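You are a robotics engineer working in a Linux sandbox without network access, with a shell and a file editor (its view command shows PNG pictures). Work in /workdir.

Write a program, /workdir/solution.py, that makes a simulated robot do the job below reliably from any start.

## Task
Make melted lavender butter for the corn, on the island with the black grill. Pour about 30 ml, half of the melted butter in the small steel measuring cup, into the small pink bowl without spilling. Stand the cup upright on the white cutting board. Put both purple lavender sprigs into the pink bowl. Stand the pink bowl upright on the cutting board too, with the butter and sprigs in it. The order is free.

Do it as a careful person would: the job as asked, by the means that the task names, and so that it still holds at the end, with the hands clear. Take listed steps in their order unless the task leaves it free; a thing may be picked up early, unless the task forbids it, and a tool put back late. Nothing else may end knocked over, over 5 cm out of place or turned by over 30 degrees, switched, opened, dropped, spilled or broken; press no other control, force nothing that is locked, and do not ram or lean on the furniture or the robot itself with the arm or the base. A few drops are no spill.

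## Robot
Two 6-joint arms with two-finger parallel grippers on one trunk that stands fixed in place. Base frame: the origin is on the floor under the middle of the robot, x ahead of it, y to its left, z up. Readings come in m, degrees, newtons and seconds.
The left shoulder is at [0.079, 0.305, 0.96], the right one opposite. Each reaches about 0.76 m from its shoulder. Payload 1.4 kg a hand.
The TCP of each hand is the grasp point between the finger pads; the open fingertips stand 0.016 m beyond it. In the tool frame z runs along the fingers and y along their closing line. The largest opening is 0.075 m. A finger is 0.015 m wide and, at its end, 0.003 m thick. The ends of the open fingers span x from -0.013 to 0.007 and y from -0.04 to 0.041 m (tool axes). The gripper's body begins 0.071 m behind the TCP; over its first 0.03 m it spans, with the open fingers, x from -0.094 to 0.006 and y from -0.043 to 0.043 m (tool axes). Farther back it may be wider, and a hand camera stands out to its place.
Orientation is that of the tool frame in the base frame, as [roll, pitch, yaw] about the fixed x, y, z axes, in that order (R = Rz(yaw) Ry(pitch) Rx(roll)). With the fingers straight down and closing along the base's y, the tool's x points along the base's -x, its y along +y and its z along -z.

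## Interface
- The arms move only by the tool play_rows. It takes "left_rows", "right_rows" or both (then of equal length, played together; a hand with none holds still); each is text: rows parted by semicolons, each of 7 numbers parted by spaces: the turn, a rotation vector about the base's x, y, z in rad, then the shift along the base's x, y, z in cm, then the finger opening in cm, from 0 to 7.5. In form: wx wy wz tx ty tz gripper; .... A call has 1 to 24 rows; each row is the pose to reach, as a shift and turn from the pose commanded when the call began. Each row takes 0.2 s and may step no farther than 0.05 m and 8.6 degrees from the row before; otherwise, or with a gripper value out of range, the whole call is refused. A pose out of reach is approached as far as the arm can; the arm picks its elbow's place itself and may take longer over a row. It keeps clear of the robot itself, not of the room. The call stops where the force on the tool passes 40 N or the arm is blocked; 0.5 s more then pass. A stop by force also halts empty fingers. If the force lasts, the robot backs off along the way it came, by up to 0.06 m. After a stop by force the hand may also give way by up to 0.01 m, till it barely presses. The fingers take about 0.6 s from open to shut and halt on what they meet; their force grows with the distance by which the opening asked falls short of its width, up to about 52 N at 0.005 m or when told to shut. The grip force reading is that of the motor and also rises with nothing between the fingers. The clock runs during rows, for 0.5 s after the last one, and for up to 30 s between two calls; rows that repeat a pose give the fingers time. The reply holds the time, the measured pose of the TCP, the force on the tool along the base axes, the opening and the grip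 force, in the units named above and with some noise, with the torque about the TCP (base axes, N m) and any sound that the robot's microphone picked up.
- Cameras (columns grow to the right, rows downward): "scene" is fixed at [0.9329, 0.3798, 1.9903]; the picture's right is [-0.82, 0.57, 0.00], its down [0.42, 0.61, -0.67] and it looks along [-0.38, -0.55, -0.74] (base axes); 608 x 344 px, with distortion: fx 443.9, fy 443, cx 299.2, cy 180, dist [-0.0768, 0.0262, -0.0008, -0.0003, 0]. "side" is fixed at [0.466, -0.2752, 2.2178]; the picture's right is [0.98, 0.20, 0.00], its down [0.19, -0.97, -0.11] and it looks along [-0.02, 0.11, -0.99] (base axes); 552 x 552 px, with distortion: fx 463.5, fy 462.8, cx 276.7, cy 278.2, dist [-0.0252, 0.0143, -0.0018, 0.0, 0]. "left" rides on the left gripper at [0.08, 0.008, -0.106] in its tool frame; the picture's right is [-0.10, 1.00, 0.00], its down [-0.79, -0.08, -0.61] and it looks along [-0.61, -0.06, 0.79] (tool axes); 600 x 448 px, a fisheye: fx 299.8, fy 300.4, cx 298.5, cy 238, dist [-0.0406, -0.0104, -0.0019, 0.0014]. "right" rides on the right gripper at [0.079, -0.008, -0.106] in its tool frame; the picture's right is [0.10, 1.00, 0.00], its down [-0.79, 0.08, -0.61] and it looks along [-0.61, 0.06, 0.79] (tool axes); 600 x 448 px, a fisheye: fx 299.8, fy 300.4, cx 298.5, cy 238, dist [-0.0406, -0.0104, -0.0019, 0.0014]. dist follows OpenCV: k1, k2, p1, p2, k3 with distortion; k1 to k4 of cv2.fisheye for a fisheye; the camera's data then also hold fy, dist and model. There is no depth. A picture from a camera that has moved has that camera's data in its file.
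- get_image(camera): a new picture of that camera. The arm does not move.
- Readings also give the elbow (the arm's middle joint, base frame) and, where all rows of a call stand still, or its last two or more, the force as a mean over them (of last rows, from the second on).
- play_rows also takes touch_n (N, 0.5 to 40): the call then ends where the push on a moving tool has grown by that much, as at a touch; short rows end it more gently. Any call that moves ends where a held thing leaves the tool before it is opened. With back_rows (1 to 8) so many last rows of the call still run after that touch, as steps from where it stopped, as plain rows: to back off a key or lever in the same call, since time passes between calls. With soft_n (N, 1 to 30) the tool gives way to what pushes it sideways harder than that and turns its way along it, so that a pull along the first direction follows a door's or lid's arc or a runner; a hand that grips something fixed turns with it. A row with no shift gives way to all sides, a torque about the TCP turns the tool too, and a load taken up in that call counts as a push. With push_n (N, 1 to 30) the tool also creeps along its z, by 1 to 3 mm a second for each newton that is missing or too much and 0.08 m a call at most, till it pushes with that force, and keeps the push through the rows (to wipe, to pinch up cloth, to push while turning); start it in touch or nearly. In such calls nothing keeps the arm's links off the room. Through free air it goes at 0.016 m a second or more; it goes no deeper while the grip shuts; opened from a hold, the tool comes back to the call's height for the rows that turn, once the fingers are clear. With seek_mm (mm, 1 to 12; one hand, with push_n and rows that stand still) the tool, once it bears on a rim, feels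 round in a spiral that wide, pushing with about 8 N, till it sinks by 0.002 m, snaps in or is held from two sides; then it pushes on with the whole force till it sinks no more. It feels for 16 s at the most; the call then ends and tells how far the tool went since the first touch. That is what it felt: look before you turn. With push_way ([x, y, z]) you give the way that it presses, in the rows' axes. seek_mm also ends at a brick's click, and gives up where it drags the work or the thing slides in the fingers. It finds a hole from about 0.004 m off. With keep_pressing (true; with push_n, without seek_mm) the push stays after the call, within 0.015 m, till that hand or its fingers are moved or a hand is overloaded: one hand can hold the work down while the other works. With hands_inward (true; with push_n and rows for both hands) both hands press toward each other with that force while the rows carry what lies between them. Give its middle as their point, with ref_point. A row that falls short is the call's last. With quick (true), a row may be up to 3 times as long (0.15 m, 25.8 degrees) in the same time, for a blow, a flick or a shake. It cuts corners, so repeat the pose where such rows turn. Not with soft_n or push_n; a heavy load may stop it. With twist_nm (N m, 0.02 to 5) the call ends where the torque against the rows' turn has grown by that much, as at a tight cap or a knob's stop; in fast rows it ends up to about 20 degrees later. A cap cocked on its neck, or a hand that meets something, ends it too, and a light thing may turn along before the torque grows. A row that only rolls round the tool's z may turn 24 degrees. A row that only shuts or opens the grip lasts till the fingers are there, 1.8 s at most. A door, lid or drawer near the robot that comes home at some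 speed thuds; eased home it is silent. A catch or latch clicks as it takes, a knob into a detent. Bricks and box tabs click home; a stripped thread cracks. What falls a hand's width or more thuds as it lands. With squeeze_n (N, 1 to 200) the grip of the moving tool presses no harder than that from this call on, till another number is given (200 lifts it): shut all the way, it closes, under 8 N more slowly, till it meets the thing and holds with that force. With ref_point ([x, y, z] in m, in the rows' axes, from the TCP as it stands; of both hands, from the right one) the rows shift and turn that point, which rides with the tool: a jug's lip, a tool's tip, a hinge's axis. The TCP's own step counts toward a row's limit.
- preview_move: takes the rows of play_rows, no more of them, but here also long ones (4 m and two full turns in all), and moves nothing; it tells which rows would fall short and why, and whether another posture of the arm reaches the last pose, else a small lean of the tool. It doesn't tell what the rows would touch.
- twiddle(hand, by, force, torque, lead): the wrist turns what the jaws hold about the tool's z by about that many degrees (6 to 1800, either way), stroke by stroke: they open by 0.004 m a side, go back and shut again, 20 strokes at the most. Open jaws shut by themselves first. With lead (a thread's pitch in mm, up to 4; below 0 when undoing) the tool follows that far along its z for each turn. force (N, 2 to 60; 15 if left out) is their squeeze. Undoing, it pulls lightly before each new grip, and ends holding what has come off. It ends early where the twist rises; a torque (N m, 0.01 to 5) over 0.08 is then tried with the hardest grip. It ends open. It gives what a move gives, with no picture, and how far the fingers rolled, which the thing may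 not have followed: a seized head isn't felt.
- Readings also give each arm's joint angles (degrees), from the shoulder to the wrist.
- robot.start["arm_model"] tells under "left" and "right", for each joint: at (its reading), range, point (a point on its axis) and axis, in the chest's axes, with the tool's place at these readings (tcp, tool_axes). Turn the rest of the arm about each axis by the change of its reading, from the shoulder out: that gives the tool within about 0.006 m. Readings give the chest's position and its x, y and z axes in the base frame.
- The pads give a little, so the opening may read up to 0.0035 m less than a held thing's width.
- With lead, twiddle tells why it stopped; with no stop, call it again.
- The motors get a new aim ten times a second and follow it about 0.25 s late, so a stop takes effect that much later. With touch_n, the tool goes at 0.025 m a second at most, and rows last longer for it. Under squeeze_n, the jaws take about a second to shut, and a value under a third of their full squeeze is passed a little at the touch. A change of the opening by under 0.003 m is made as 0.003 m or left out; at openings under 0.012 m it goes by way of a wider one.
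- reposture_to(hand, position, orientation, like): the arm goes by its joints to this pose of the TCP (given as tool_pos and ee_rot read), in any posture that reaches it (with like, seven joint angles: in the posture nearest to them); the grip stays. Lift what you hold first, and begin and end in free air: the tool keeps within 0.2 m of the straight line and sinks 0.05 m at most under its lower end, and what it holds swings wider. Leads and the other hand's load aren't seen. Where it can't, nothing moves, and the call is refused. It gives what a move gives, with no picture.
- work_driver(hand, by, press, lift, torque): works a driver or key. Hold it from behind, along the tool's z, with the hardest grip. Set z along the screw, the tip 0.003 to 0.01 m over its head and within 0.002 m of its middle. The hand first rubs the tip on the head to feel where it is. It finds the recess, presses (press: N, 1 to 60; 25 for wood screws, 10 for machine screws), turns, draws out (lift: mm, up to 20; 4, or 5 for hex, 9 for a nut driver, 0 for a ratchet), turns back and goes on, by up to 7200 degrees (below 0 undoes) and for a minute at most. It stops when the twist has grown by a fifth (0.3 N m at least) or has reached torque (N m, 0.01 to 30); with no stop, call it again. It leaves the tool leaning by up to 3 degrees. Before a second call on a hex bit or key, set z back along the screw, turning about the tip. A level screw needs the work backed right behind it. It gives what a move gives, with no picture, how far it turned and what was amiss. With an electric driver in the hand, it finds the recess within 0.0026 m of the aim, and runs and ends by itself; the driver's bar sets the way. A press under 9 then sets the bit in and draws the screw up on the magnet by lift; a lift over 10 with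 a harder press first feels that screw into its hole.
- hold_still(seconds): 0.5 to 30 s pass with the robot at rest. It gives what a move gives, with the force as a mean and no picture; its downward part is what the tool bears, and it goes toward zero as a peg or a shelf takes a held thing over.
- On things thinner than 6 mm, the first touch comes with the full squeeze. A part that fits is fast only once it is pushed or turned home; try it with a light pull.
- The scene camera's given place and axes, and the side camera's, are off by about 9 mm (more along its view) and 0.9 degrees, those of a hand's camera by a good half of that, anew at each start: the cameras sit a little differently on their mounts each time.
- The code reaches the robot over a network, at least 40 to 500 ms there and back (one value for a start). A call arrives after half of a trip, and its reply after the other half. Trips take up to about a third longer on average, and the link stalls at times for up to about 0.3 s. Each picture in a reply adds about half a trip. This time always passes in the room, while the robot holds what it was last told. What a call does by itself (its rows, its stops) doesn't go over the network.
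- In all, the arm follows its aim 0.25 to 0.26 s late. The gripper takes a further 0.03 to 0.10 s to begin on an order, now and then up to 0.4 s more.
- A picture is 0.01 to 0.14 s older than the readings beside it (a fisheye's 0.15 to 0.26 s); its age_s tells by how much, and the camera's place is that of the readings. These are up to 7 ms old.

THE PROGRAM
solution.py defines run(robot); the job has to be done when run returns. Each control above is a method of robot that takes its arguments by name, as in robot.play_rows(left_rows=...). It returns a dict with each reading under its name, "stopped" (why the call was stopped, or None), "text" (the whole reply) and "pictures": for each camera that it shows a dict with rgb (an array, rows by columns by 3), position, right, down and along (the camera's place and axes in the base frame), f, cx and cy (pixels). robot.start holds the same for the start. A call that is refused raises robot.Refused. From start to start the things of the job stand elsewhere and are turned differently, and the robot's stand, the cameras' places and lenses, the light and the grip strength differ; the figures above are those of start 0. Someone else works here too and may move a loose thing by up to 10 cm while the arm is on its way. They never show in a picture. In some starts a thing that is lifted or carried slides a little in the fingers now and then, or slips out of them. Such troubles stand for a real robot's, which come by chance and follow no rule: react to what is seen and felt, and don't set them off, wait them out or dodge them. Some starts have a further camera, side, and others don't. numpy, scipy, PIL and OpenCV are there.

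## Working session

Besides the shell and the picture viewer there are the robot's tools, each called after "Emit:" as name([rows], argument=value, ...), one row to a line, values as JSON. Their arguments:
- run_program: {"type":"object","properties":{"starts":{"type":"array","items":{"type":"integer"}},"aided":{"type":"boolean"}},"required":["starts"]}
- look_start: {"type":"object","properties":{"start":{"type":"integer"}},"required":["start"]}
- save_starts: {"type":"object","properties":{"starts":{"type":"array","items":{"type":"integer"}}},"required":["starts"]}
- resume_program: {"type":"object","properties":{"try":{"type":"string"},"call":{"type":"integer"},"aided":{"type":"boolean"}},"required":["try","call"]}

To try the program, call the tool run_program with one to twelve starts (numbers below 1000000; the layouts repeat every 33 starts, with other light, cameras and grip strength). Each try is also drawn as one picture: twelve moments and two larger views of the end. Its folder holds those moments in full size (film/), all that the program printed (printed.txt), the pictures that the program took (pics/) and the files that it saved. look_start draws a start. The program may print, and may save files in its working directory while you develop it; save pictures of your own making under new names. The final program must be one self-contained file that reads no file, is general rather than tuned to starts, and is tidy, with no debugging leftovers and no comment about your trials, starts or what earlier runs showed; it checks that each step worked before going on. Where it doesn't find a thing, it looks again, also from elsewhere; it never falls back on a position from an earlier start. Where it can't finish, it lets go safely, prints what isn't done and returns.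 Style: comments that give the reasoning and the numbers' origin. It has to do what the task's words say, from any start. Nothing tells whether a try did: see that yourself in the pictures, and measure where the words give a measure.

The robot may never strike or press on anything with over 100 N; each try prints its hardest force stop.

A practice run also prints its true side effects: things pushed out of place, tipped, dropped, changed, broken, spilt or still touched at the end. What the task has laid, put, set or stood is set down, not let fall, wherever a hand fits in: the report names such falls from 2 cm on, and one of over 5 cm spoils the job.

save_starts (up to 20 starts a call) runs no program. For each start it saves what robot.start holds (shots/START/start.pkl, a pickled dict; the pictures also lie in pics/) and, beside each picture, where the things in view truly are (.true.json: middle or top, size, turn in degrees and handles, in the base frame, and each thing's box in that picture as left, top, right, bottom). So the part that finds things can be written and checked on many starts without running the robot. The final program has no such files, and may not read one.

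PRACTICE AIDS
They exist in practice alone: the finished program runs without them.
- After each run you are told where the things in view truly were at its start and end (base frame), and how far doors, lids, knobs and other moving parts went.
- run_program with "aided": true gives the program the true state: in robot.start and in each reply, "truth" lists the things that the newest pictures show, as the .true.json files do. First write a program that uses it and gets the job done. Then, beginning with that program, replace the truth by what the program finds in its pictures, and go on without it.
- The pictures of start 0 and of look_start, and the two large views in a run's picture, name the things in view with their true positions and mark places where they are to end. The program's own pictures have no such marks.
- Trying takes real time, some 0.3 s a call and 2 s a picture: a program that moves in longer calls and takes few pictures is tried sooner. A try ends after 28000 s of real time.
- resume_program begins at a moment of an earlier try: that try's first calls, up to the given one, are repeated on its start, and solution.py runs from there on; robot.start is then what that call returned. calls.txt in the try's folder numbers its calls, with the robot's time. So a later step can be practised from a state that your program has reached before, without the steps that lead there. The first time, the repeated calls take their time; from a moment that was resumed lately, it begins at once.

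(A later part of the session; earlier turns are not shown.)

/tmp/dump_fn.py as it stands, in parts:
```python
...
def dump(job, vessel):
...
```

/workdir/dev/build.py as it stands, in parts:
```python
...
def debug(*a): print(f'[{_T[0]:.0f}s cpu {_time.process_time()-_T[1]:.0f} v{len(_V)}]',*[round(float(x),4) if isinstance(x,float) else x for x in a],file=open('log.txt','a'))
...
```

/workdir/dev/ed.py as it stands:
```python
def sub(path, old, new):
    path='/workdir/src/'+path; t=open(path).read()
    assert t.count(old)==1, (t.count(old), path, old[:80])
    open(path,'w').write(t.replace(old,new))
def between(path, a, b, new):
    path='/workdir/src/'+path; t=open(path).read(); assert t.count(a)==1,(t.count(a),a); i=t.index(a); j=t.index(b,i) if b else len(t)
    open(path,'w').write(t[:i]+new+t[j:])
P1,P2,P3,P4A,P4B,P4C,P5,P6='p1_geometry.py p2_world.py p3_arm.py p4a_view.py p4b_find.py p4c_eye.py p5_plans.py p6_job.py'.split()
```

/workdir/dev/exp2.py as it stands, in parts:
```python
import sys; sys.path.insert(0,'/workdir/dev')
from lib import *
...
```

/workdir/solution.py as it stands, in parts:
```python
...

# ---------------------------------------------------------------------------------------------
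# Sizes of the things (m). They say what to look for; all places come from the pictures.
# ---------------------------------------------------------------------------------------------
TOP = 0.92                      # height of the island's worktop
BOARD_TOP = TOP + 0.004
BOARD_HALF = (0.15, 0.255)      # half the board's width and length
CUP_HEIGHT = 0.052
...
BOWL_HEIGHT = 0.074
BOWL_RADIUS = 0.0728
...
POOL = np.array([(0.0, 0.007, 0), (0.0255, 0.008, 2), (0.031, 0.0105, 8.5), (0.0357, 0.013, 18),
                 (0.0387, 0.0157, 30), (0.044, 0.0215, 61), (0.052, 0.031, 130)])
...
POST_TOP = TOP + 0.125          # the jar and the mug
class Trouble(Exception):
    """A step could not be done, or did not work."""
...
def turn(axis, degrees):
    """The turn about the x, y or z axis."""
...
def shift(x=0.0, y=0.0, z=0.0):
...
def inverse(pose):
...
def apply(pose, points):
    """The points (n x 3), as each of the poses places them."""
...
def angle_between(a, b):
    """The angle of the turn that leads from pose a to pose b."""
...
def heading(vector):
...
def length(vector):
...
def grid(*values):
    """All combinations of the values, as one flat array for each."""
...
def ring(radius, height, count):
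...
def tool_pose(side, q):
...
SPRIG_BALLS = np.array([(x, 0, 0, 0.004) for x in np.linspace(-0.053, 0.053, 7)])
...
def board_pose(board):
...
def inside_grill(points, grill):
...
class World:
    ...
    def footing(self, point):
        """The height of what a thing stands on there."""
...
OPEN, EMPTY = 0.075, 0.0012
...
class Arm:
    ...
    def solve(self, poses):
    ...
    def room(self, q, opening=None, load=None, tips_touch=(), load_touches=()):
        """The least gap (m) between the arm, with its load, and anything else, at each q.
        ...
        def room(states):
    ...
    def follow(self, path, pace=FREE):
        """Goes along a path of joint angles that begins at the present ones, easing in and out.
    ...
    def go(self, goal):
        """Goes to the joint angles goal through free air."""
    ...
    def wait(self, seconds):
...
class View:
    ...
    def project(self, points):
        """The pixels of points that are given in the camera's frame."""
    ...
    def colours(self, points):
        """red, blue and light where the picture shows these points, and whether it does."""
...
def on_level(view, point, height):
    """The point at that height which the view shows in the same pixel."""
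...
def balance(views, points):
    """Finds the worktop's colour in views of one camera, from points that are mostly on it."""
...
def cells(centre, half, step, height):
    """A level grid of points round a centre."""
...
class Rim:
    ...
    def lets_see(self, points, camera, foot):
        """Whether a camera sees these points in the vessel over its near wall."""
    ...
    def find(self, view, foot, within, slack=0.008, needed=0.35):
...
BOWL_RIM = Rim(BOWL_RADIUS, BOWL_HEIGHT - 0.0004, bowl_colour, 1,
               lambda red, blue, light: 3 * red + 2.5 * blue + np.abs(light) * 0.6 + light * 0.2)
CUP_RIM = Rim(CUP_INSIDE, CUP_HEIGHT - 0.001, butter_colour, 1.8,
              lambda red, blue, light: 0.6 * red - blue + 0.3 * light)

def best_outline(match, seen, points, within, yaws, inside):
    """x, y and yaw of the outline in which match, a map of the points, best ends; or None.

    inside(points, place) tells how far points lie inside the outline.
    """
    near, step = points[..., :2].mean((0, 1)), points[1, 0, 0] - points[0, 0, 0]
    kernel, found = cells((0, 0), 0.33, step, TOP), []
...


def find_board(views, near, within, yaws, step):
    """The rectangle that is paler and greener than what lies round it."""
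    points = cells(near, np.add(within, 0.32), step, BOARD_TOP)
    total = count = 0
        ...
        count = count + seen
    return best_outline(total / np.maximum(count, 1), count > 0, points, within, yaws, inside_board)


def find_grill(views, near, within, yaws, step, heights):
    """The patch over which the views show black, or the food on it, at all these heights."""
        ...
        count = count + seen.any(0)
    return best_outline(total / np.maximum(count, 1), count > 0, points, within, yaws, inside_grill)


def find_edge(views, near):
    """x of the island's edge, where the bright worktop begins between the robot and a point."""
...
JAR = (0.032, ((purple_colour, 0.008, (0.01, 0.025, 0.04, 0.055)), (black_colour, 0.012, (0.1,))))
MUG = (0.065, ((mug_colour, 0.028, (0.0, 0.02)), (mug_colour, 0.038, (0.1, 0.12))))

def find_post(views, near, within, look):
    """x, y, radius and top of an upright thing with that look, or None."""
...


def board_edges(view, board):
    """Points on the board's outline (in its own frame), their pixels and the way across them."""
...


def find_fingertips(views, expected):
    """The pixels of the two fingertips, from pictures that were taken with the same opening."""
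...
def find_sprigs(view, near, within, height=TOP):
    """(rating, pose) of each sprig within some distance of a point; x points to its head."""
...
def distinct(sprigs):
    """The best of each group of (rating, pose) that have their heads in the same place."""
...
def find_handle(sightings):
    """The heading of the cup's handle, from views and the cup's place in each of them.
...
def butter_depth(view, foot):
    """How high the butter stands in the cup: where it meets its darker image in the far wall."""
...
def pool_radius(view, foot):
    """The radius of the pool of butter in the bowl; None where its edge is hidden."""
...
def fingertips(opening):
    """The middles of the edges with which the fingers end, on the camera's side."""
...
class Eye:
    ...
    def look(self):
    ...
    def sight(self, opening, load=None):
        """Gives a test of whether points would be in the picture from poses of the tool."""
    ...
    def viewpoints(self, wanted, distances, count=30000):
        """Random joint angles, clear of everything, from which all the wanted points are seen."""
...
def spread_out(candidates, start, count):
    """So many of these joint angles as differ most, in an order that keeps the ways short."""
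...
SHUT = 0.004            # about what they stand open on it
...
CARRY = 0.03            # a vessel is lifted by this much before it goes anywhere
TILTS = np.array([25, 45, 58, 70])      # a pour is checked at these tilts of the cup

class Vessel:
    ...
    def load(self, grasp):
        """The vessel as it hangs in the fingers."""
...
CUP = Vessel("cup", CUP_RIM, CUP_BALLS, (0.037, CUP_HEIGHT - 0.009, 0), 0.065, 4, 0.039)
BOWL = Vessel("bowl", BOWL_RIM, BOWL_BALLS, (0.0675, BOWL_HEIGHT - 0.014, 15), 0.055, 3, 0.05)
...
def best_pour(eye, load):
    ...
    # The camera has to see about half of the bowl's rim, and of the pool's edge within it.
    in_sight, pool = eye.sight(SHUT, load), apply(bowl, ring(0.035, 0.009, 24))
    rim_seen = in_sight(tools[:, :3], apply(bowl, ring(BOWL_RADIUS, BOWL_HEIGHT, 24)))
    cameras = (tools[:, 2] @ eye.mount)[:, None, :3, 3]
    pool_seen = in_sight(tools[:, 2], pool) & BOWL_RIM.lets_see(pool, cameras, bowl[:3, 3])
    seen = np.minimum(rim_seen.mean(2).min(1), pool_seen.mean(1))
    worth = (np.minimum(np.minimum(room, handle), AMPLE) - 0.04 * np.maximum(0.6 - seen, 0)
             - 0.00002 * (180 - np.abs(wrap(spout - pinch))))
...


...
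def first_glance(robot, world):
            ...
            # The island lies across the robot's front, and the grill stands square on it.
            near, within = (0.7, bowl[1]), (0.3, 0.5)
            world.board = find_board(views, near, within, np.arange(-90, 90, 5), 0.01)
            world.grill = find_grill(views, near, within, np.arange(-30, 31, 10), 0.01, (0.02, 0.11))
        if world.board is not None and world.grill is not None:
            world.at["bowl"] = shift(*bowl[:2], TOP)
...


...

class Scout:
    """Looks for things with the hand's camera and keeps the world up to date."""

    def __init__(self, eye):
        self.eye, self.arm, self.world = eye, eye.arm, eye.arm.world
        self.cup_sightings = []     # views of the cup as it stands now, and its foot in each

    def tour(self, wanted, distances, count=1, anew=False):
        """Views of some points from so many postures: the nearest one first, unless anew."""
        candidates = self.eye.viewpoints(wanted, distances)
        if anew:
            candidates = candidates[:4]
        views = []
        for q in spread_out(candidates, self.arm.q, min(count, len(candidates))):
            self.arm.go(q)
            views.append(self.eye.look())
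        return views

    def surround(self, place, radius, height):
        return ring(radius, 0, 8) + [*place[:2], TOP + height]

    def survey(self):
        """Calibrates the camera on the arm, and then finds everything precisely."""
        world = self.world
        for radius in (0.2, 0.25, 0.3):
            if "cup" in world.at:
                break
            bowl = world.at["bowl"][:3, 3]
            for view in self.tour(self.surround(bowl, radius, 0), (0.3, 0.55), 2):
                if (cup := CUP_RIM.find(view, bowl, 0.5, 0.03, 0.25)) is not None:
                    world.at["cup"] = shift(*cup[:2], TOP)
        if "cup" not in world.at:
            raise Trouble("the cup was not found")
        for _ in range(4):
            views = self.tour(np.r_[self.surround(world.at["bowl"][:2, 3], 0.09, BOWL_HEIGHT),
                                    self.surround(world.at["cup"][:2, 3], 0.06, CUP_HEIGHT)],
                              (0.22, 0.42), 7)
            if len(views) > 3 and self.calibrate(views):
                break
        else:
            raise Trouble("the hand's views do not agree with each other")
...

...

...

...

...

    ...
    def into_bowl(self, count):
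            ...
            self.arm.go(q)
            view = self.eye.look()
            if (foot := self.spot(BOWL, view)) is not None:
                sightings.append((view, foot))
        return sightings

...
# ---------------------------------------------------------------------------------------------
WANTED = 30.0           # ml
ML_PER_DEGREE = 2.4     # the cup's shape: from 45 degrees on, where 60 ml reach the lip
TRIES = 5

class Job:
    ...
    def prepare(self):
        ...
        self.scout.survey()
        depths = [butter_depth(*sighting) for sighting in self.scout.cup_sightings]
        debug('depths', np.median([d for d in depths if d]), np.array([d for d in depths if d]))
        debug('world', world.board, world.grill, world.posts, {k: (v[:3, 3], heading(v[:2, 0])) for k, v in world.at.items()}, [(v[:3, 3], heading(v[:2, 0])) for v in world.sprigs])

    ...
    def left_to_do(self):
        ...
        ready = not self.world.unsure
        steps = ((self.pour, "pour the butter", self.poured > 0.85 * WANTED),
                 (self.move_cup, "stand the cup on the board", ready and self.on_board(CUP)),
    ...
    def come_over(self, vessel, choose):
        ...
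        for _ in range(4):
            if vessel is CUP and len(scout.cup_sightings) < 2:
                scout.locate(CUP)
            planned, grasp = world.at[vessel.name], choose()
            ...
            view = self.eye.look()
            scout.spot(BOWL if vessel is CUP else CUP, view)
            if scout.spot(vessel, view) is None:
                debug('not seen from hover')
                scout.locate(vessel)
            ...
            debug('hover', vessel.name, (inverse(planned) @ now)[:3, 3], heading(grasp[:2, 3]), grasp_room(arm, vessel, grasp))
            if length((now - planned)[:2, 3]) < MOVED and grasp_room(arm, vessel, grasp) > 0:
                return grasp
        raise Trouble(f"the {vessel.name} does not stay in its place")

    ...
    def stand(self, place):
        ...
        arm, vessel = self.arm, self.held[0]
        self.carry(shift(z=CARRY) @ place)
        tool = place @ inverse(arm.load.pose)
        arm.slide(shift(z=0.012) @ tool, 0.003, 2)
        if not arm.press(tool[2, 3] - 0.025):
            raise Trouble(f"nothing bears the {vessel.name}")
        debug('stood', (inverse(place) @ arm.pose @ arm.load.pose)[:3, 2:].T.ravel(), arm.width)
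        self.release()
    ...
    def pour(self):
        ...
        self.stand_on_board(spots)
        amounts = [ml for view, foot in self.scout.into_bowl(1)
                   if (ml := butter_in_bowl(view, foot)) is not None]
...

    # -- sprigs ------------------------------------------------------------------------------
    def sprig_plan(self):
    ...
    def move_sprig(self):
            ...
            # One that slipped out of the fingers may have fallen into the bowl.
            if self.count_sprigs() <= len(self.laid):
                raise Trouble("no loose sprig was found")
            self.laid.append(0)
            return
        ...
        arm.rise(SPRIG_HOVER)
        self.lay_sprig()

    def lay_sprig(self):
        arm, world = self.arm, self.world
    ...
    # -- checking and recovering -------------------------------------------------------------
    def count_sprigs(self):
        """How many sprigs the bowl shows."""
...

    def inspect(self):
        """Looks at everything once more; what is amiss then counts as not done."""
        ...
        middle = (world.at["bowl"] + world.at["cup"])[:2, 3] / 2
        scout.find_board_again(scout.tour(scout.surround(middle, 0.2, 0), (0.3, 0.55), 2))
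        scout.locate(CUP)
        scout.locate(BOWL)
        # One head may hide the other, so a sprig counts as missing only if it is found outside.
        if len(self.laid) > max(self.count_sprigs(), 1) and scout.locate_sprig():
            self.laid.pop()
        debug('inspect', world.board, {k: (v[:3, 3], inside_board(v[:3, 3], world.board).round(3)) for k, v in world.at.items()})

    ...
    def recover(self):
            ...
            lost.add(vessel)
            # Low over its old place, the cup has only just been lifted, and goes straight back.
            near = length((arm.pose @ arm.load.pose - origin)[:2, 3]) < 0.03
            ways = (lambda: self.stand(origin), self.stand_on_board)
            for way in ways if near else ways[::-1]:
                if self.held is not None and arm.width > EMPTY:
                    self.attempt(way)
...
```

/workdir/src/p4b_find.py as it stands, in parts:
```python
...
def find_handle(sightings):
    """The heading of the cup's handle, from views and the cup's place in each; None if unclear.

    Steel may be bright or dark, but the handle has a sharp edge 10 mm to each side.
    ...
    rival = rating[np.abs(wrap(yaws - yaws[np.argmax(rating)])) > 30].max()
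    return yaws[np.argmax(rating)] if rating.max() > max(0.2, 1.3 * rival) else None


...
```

```bash
cd /workdir/dev; cat > /tmp/ed1.py <<'EOF'
import sys; sys.path.insert(0,'/workdir/dev')
from ed import *
between(P4B,'def find_post(','def board_edges(','''def find_post(views, points, look):
    """x, y, radius and top of an upright thing with that look at one of the points, or None."""
    rating = 1
    for colour, radius, heights in look[1]:
        samples = points[:, None] + np.concatenate([ring(radius, z, 4) for z in heights])
        total = count = 0
        for view in views:
            *colours, seen = view.colours(samples)
            total, count = total + (seen * colour(*colours)).mean(-1), count + seen.mean(-1)
        rating = rating * total / (count + 0.3)
    return np.r_[points[np.argmax(rating), :2], look[0], POST_TOP] if rating.max() > 0.15 else None


''')
sub(P4B,'''    """The heading of the cup's handle, from views and the cup's place in each; None if unclear.
''','''    """The heading of the cup's handle and whether it is clear, from views and the cup's place.
''')
sub(P4B,'''    return yaws[np.argmax(rating)] if rating.max() > max(0.2, 1.3 * rival) else None
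''','''    return yaws[np.argmax(rating)], len(sightings) > 1 and rating.max() > max(0.2, 1.3 * rival)
''')
sub(P5,'TILTS = np.array([25, 45, 58, 70]) ','TILTS = np.array([25, 48, 60, 70]) ')
sub(P5,'''    in_sight, pool = eye.sight(SHUT, load), apply(bowl, ring(0.035, 0.009, 24))
    rim_seen = in_sight(tools[:, :3], apply(bowl, ring(BOWL_RADIUS, BOWL_HEIGHT, 24)))
    cameras = (tools[:, 2] @ eye.mount)[:, None, :3, 3]
    pool_seen = in_sight(tools[:, 2], pool) & BOWL_RIM.lets_see(pool, cameras, bowl[:3, 3])
    seen = np.minimum(rim_seen.mean(2).min(1), pool_seen.mean(1))
''','''    in_sight, pool = eye.sight(SHUT, load), apply(bowl, ring(0.033, 0.011, 24))
    rim_seen = in_sight(tools[:, :3], apply(bowl, ring(BOWL_RADIUS, BOWL_HEIGHT, 24)))
    cameras = (tools[:, 1:3] @ eye.mount)[..., None, :3, 3]
    pool_seen = in_sight(tools[:, 1:3], pool) & BOWL_RIM.lets_see(pool, cameras, bowl[:3, 3])
    seen = np.minimum(rim_seen.mean(2).min(1), pool_seen.mean(2).min(1))
''')

between(P6,'class Scout:','''

# ---------------------------------------------------------------------------------------------
# The job.''','''class Scout:
    """Looks for things with the hand's camera and keeps the world up to date."""

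    def __init__(self, eye):
        self.eye, self.arm, self.world = eye, eye.arm, eye.arm.world
        self.cup_sightings = []     # views of the cup as it stands now, and its foot in each
        self.handle_known = False

    def tour(self, wanted, distances, count=1, anew=False):
        """Views of some points from so many postures: the nearest one first, unless anew."""
        candidates = self.eye.viewpoints(wanted, distances)
        if anew:
            candidates = candidates[:4]
        views = []
        for q in spread_out(candidates, self.arm.q, min(count, len(candidates))):
            self.arm.go(q)
            views.append(self.eye.look())
        return views

    def survey(self):
        """Calibrates the camera on the arm, and then finds everything precisely."""
        world = self.world
        for radius in (0.2, 0.25, 0.3):
            if "cup" in world.at:
                break
            bowl = world.at["bowl"][:3, 3]
            for view in self.tour(surround(bowl, radius, 0), (0.3, 0.55), 2):
                if (cup := CUP_RIM.find(view, bowl, 0.5, 0.03, 0.25)) is not None:
                    world.at["cup"] = shift(*cup[:2], TOP)
        if "cup" not in world.at:
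            raise Trouble("the cup was not found")
        for _ in range(4):
            views = self.tour(np.r_[surround(world.at["bowl"][:2, 3], 0.09, BOWL_HEIGHT),
                                    surround(world.at["cup"][:2, 3], 0.06, CUP_HEIGHT)],
                              (0.22, 0.42), 7)
            if len(views) > 3 and self.calibrate(views):
                break
        else:
            raise Trouble("the hand's views do not agree with each other")
        # The arm will work all along the board's near side: see what stands at its two ends.
        corners = apply(board_pose(world.board), np.c_[
            np.transpose(grid((-1, 1), (-1, 1))) * BOARD_HALF, np.zeros(4)])
        for _ in range(3):
            for corner in corners[np.argsort(corners[:, 0])[:2]]:
                views += self.tour(np.r_[surround(corner, 0.13, 0), surround(corner, 0.1, 0.12)],
                                   (0.3, 0.55), 2)
            self.find_fixtures(views)
            if len(world.posts) == 2:
                break
        world.unsure = False
        for view in views:
            self.spot(CUP, view, passing=True)
            self.spot(BOWL, view, passing=True)
        self.note_sprigs(self.loose_sprigs(views, world.at["bowl"][:3, 3], 0.35))

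    def calibrate(self, views):
        """Tells whether the views could be made to agree; they can't if a thing was moved."""
        eye, world = self.eye, self.world
        middle = (world.at["bowl"] + world.at["cup"])[:2, 3] / 2
        eye.white = balance(views, cells(middle, (0.14, 0.25), 0.01, TOP))
        expected = views[0].project(apply(inverse(eye.mount), fingertips(OPEN)))
        tips, board = find_fingertips(views, expected), None
        # At first the camera is up to 6 degrees and 3 cm off, so the rims are looked for loosely.
        for slack, needed in ((0.032, 0.15), (0.008, 0.35)):
            sightings = [(view, vessel.rim, foot) for vessel in (BOWL, CUP) for view in views
                         if (foot := vessel.rim.find(view, world.at[vessel.name][:3, 3], 0.15,
                                                     slack, needed)) is not None]
            sightings = [(view, rim, apply(inverse(view.pose), [foot + [0, 0, rim.height]])[0])
                         for view, rim, foot in sightings]
            if len(sightings) < len(views):
                return False
            if slack < 0.01:
                board = find_board(views, world.board, 0.1, np.arange(-7, 8), 0.004)
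            agree = eye.calibrate(views, tips, sightings, board) < 1
        for vessel in (BOWL, CUP):
            places = [on_level(view, apply(view.pose, [middle])[0], TOP + rim.height)[:2]
                      for view, rim, middle in sightings if rim is vessel.rim]
            if len(places) < 3:
                agree = False
            elif np.percentile(length(places - np.median(places, 0)), 85) < MOVED:
                world.at[vessel.name] = shift(*np.median(places, 0), TOP)
            else:
                world.at[vessel.name], agree = shift(*places[-1], TOP), False
        debug('calib', agree, self.arm.offsets, eye.seat, tips is not None, len(sightings))
        return agree

    def find_fixtures(self, views):
        world = self.world
        self.find_board_again(views)
        world.edge = find_edge(views, world.at["bowl"][:2, 3])
        grill = find_grill(views, world.grill, 0.13, np.arange(-14, 15, 2), 0.004, (0,))
        world.grill = world.grill if grill is None else grill
        # The grill hides things behind it, and corn is as yellow as the mug.
        points = cells(world.board, 0.45, 0.008, TOP)
        points = points[inside_grill(points, world.grill) < -0.1]
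        world.posts = [post for look in (JAR, MUG)
                       if (post := find_post(views, points, look)) is not None]

    def find_board_again(self, views):
        world = self.world
        board = find_board(views, world.board, 0.12, np.arange(-8, 9), 0.004)
        world.board = world.board if board is None else board

    def spot(self, vessel, view, within=0.13, passing=False):
        """Notes where a view shows a vessel; gives the place of its foot as measured, or None.

        A view in passing is not aimed at the vessel, and only counts if it shows a clear move.
        """
        world, rim = self.world, vessel.rim
        if vessel.name not in world.at:
            return None
        last, top = world.at[vessel.name], np.array([0, 0, rim.height])
        # A cup in the hand hides much of the bowl's rim.
        needed = 0.35 if self.arm.load is None else 0.25
        foot = rim.find(view, last[:3, 3], within, 0.004, needed)
        if foot is None and not passing:
            foot = rim.find(view, last[:3, 3], within, 0.012, needed)
        if foot is None:
            return None
        # What it stands on tells the rim's height to 4 mm, as the arm sags; its size in the
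        # picture, which is good to 0.6 pixels, tells that better from close by.
        ray = view.pose[:3, 3] - foot - top
        steep, spread = ray[2] / length(ray), 0.6 * length(ray)**2 / (rim.radius * view.focal[0])
        level = np.average([foot[2], world.footing(foot)], weights=[0.004**2, (spread * steep)**2])
        place, yaw = on_level(view, foot + top, level + rim.height) - top, heading(last[:2, 0])
        # The flatter the view, the less well it tells the place.
        moved = length((place - last[:3, 3])[:2]) * max(steep, 0.1) > MOVED
        if vessel is CUP:
            if moved:
                self.cup_sightings, self.handle_known = [], False
            self.cup_sightings.append((view, foot))
            handle, clear = find_handle(self.cup_sightings)
            # After a dozen views, more of them would not make it any clearer.
            if clear or len(self.cup_sightings) > 12:
                yaw, self.handle_known = handle, True
        place = place if moved or not passing else last[:3, 3]
        world.at[vessel.name] = shift(*place) @ turn("z", yaw)
        return foot

    def search(self, where, radius, height):
        """Views of where a thing is thought to be: from close by, then wider and from elsewhere."""
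        yield from self.tour(surround(where()[:2, 3], radius + 0.02, height), (0.18, 0.3))
        for more in (0.02, 0.08, 0.12, 0.12, 0.18, 0.18):
            yield from self.tour(surround(where()[:2, 3], radius + more, height),
                                 (0.2 + more, 0.32 + 1.3 * more), anew=True)

    def locate(self, vessel):
        """Looks till it has seen the vessel, and knows which way the cup's handle points."""
        for view in self.search(lambda: self.world.at[vessel.name], 0.09, vessel.rim.height):
            self.spot(BOWL if vessel is CUP else CUP, view, passing=True)
            if self.spot(vessel, view, 0.2) is not None and (vessel is BOWL or self.handle_known):
                return
        raise Trouble(f"the {vessel.name} was not found")

    def loose_sprigs(self, views, near, within):
        """Rating and pose of the sprigs that lie outside the bowl, the clearest first."""
        world, found = self.world, []
        for view in views:
            for rating, pose in find_sprigs(view, near, within):
                middle, camera = pose[:3, 3], view.pose[:3, 3]
                # The glossy grill mirrors them.
                if (inside_grill(middle, world.grill) < 0
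                        and not BOWL_RIM.lets_see(middle, camera, world.at["bowl"][:3, 3])):
                    pose[:3, 3] = on_level(view, middle, world.footing(middle) + 0.004)
                    found.append((rating, pose))
        return distinct(found)

    def note_sprigs(self, found):
        self.world.sprigs = [pose for _, pose in found[:2]]

    def spot_sprigs(self, view, within):
        """Notes where a view shows the loose sprigs; tells whether the first was among them."""
        sprigs, marks = self.world.sprigs, SPRIG_BALLS[:, :3]
        found = [pose for _, pose in self.loose_sprigs([view], sprigs[0][:3, 3], within)]
        pairs = sorted((length(apply(new, marks) - apply(old, marks)).mean(), i, j)
                       for i, old in enumerate(sprigs) for j, new in enumerate(found))
        matched = {}
        for _, i, j in pairs:
            if i not in matched and j not in matched.values():
                matched[i], sprigs[i] = j, found[j]
        return 0 in matched

    def sweep(self, count, needed=0.0):
        """Looks everywhere till it has seen so many loose sprigs; tells whether it has."""
        world, found = self.world, []
        # The arm works in a strip along the island's edge, so that is where sprigs can lie.
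        for x, y in zip(*grid((0.1, 0.28), (0.25, 0.05, -0.15))):
            place = np.array([world.edge + x, world.board[1] + y])
            views = self.tour(surround(place, 0.12, 0), (0.25, 0.42), 2)
            found = distinct(found + [sprig for sprig in self.loose_sprigs(views, place, 0.3)
                                      if sprig[0] > needed])
            if len(found) >= count:
                break
        self.note_sprigs(found)
        return len(found) >= count

    def locate_sprig(self):
        """Looks for the first loose sprig, and failing that for any; tells whether it saw one."""
        if self.world.sprigs:
            for view in self.search(lambda: self.world.sprigs[0], 0.06, 0):
                self.spot(BOWL, view, passing=True)
                if self.spot_sprigs(view, 0.2):
                    return True
        return self.sweep(1)

    def into_bowl(self, count):
        """Up to so many views down into the bowl, with the place of its foot in each."""
        bowl = self.world.at["bowl"][:3, 3]
        candidates = self.eye.viewpoints(surround(bowl, 0.09, BOWL_HEIGHT), (0.14, 0.26))
        cameras = (tool_pose(self.arm.side, candidates) @ self.eye.mount)[:, None, :3, 3]
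        floor = BOWL_RIM.lets_see(bowl + ring(0.04, 0.01, 12), cameras, bowl).mean(1)
        candidates = candidates[floor >= min(floor.max(initial=0), 0.9)]
        for q in spread_out(candidates, self.arm.q, min(count, len(candidates))):
            self.arm.go(q)
            view = self.eye.look()
            if (foot := self.spot(BOWL, view)) is not None:
                yield view, foot


# ---------------------------------------------------------------------------------------------
# Measuring the pour.
# ---------------------------------------------------------------------------------------------
WANTED = 30.0           # ml
# Tilt of the cup, and the ml that have run out by then: from its shape and the 60 ml in it.
OUTFLOW = np.array([(46.7, 0), (50, 8.2), (54, 17), (58, 24.7), (62, 31.4), (66, 37.3),
                    (70, 42.5), (80, 52.8), (93, 60)])


def butter_in_bowl(view, foot):
    """The ml in the bowl; None if the view does not tell."""
    radius = pool_radius(view, foot)
    return None if radius is None else np.interp(radius, POOL[:, 0], POOL[:, 2])


class Gauge:
    """Tells how much has been poured, from both the cup's tilt and the pool's size.

    The tilt alone is off by some degrees, since the fill and the cup's seat in the fingers
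    differ; the pool alone is off by some ml. So each look narrows down the tilt's error.
    """

    def __init__(self, before):
        self.before, self.errors = before, np.arange(-20, 20.1, 0.25)
        self.belief = self.likelihood(self.errors / 3)

    @staticmethod
    def likelihood(misses):
        """Student's t, which allows for a wrong reading now and then."""
        return (1 + misses**2 / 4)**-2.5

    def amounts(self, tilt):
        return np.maximum(np.interp(tilt + self.errors, *OUTFLOW.T), self.before)

    def note(self, tilt, pool):
        # Since the last look the cup may have crept in the fingers, or even slid.
        self.belief = gaussian_filter1d(self.belief, 1) + 0.002 * self.belief.mean()
        spread = 1 + 0.05 * self.amounts(tilt)
        self.belief *= self.likelihood((self.amounts(tilt) - pool) / spread) / spread

    def poured(self, tilt):
        return np.average(self.amounts(tilt), weights=self.belief)

    def next_tilt(self, tilt):
        """Up to 2.5 degrees on, which let out some 5 ml."""
        tilts = tilt + np.linspace(0.6, 2.5, 20)
        return np.interp(WANTED, [self.poured(more) for more in tilts], tilts)
''')
sub(P6,'''WANTED = 30.0           # ml
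ML_PER_DEGREE = 2.4     # the cup's shape: from 45 degrees on, where 60 ml reach the lip
''','')
sub(P6,'''class Scout:
''','''def surround(place, radius, height):
    """Points round a place, at a height above the worktop, for a view to take in."""
    return ring(radius, 0, 8) + [*place[:2], TOP + height]


class Scout:
''')
sub(P6,'''            near, within = (0.7, bowl[1]), (0.3, 0.5)
            world.board = find_board(views, near, within, np.arange(-90, 90, 5), 0.01)
            world.grill = find_grill(views, near, within, np.arange(-30, 31, 10), 0.01, (0.02, 0.11))
''','''            near, far = (0.7, bowl[1], 0), (0.3, 0.5)
            world.board = find_board(views, near, far, np.arange(-90, 90, 5), 0.01)
            world.grill = find_grill(views, near, far, np.arange(-30, 31, 10), 0.01, (0.02, 0.11))
''')
sub(P4B,'''def find_board(views, near, within, yaws, step):
    """The rectangle that is paler and greener than what lies round it."""
''','''def find_board(views, near, within, turns, step):
    """The rectangle near an x, y and yaw that is paler and greener than what lies round it."""
''')
sub(P4B,'''    return best_outline(total / np.maximum(count, 1), count > 0, points, within, yaws, inside_board)
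''','''    return best_outline(total, count, points, within, near[2] + turns, inside_board)
''')
sub(P4B,'def find_grill(views, near, within, yaws, step, heights):','def find_grill(views, near, within, turns, step, heights):')
sub(P4B,'''    return best_outline(total / np.maximum(count, 1), count > 0, points, within, yaws, inside_grill)
''','''    return best_outline(total, count, points, within, near[2] + turns, inside_grill)
''')
sub(P4B,'''def best_outline(match, seen, points, within, yaws, inside):
    """x, y and yaw of the outline in which match, a map of the points, best ends; or None.

    inside(points, place) tells how far points lie inside the outline.
    """
''','''def best_outline(total, count, points, within, yaws, inside):
    """x, y and yaw of the outline in which the matches at a grid of points best end; or None.

    total: the sum of the matches over count views. inside(points, place) tells how far points
    lie inside the outline.
    """
    match, seen = total / np.maximum(count, 1), count > 0
''')

sub(P6,'''        depths = [butter_depth(*sighting) for sighting in self.scout.cup_sightings]
        debug('depths', np.median([d for d in depths if d]), np.array([d for d in depths if d]))
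''','')
sub(P6,'self.poured > 0.85 * WANTED','self.poured > 0.8 * WANTED')
sub(P6,'''            if vessel is CUP and len(scout.cup_sightings) < 2:
''','''            if vessel is CUP and not scout.handle_known:
''')
sub(P6,'''            scout.spot(BOWL if vessel is CUP else CUP, view)
            if scout.spot(vessel, view) is None:
''','''            scout.spot(BOWL if vessel is CUP else CUP, view, passing=True)
            if scout.spot(vessel, view) is None:
''')
sub(P6,'''            if length((now - planned)[:2, 3]) < MOVED and grasp_room(arm, vessel, grasp) > 0:
                return grasp
''','''            if (length((now - planned)[:2, 3]) < MOVED and angle_between(now, planned) < 15
                    and grasp_room(arm, vessel, grasp) > 0):
                return grasp
''')
sub(P6,'''        self.carry(shift(z=CARRY) @ place)
        tool = place @ inverse(arm.load.pose)
''','''        tool = place @ inverse(arm.load.pose)
        if arm.room(arm.solve(tool), load=arm.load, load_touches=("top",)) < -0.004:
            raise Trouble(f"there is no room to stand the {vessel.name}")
        self.carry(shift(z=CARRY) @ place)
''')
between(P6,'''        amounts = [ml for view, foot in self.scout.into_bowl(1)''','''    # -- sprigs ---''','''        # From above the pool's edge is less sharp, so this only catches a pour that fell short.
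        for view, foot in self.scout.into_bowl(2):
            if (pool := butter_in_bowl(view, foot)) is not None:
                debug('poured', self.poured, pool)
                self.poured = self.poured if pool > 0.7 * WANTED else pool
                break
        if self.poured < 0.8 * WANTED:
            raise Trouble("too little butter is in the bowl")

    def aim_cup(self):
        """Brings the lip over the bowl as it stands now; gives the pour's spout and heading."""
        for _ in range(4):
            bowl = self.world.at["bowl"]
            worth, spout, towards = best_pour(self.eye, self.arm.load)
            debug('pour', worth, spout, towards)
            if worth < -0.015:
                raise Trouble("the cup cannot be tipped over the bowl as it is held")
            aim = pouring_pose(bowl, spout, towards, TILTS[0])
            self.carry(aim)
            if self.scout.spot(BOWL, self.eye.look()) is None:
                self.lost.add(BOWL)
                # From higher up the camera takes in more.
                self.carry(shift(z=0.06) @ aim)
                if self.scout.spot(BOWL, self.eye.look(), 0.16) is None:
                    raise Trouble("the bowl is not under the cup")
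            elif length((self.world.at["bowl"] - bowl)[:2, 3]) < MOVED:
                debug('aim', (self.world.at["bowl"] - bowl)[:3, 3])
                self.lost.discard(BOWL)
                return spout, towards
        raise Trouble("the bowl does not stay in its place")

    def watch_pool(self, bowl):
        """The ml in the bowl, if they can be seen; it has to be still at that pose."""
        for _ in range(2):
            view = self.eye.look()
            foot = self.scout.spot(BOWL, view)
            if foot is not None and length(foot[:2] - bowl[:2, 3]) < 2 * MOVED:
                return butter_in_bowl(view, foot)
        self.lost.add(BOWL)
        raise Trouble("the bowl is no longer under the cup")

    def meter(self, spout, towards):
        """Tips the cup step by step till as much has run out as should."""
        arm, bowl = self.arm, self.world.at["bowl"]
        gauge, tilt, full = Gauge(self.poured), TILTS[0], 0

        def tip(to, pace):
            nonlocal tilt
            cups = pouring_pose(bowl, spout, towards, np.linspace(tilt, to, 12))
            path = arm.solve(cups @ inverse(arm.load.pose))
            tilt = to
            arm.follow(path + np.linspace(1, 0, 12)[:, None] * (arm.q - path[0]), pace)

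        try:
            to = OUTFLOW[0, 0] - 5
            # Whatever the tilt says, two looks that show more than enough end the pour.
            while self.poured < WANTED - 0.7 and full < 2 and to <= TILTS[-1]:
                tip(to, (0.005, 1.5))
                arm.wait(2)     # the butter runs on for about so long
                if (pool := self.watch_pool(bowl)) is not None:
                    gauge.note(tilt, pool)
                    full += pool > WANTED + 1
                self.poured, to = gauge.poured(tilt), gauge.next_tilt(tilt)
                debug('meter', round(tilt, 1), round(float(np.degrees(np.arccos((arm.pose @ arm.load.pose)[2, 2]))), 1), 'pool', pool, 'poured', self.poured, 'e', np.average(gauge.errors, weights=gauge.belief), (self.world.at['bowl'] - bowl)[:3, 3], arm.width)
        finally:
            self.poured = max(gauge.poured(tilt), WANTED * (full > 1))
            if arm.width > EMPTY:
                tip(TILTS[0], (0.01, 3.5))
        # Let the last drop fall while the lip is still over the bowl.
        arm.wait(2)

''')
sub(P6,'''            view = self.eye.look()
            scout.spot(BOWL, view)
            if not scout.spot_sprigs(view, 0.13):
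''','''            view = self.eye.look()
            scout.spot(BOWL, view, passing=True)
            if not scout.spot_sprigs(view, 0.13):
''')
sub(P6,'''            if self.count_sprigs() <= len(self.laid):
                raise Trouble("no loose sprig was found")
''','''            if not self.bowl_shows(len(self.laid) + 1):
                raise Trouble("no loose sprig was found")
''')
sub(P6,'''        self.lay_sprig()
''','''        self.lay_sprig()
        self.check_sprigs()
''')
between(P6,'''    def count_sprigs(self):''','''    def inspect(self):''','''    def bowl_shows(self, count):
        return any(sprigs_in_bowl(*sighting) >= count for sighting in self.scout.into_bowl(3))

    def check_sprigs(self):
        # One sprig may hide the other, so it counts as missing only if it is clearly seen outside.
        count = len(self.laid)
        if count and not self.bowl_shows(count) and self.scout.sweep(3 - count, 0.42):
            self.laid.pop()
            raise Trouble("a sprig lies outside the bowl")

''')
sub(P6,'scout.tour(scout.surround(middle, 0.2, 0)','scout.tour(surround(middle, 0.2, 0)')
sub(P6,'''        # One head may hide the other, so a sprig counts as missing only if it is found outside.
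        if len(self.laid) > max(self.count_sprigs(), 1) and scout.locate_sprig():
            self.laid.pop()
''','''        self.check_sprigs()
''')
sub(P6,'''            # Low over its old place, the cup has only just been lifted, and goes straight back.
            near = length((arm.pose @ arm.load.pose - origin)[:2, 3]) < 0.03
            ways = (lambda: self.stand(origin), self.stand_on_board)
            for way in ways if near else ways[::-1]:
''','''            # A vessel goes back if it has only just been lifted, or is to be taken again:
            # at its old place the hand is known to get at it.
            back = (length((arm.pose @ arm.load.pose - origin)[:2, 3]) < 0.03
                    or vessel is CUP and self.pour in self.left_to_do())
            ways = (lambda: self.stand(origin), self.stand_on_board)
            for way in ways if back else ways[::-1]:
''')
EOF
python3 /tmp/ed1.py && cd /workdir && python3 dev/build.py && python3 -c "import solution" && grep -n "self.surround\|scout.surround\|butter_depth\|count_sprigs\|ML_PER" solution.py
```

```text
(no output)
```

```bash
cd /workdir; cat /tmp/dump_fn.py >> solution.py; cat >> solution.py <<'EOF'

def run(robot):
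    job = Job(robot)
    job.prepare()
    for _ in range(3):
        try:
            job.pour()
            break
        except job.troubles as trouble:
            print('trouble', trouble)
            debug('TROUBLE', trouble)
            job.recover()
    print('believed', job.poured)
    dump(job, BOWL)
EOF
python3 -c "import solution"
```

```text
(no output)
```

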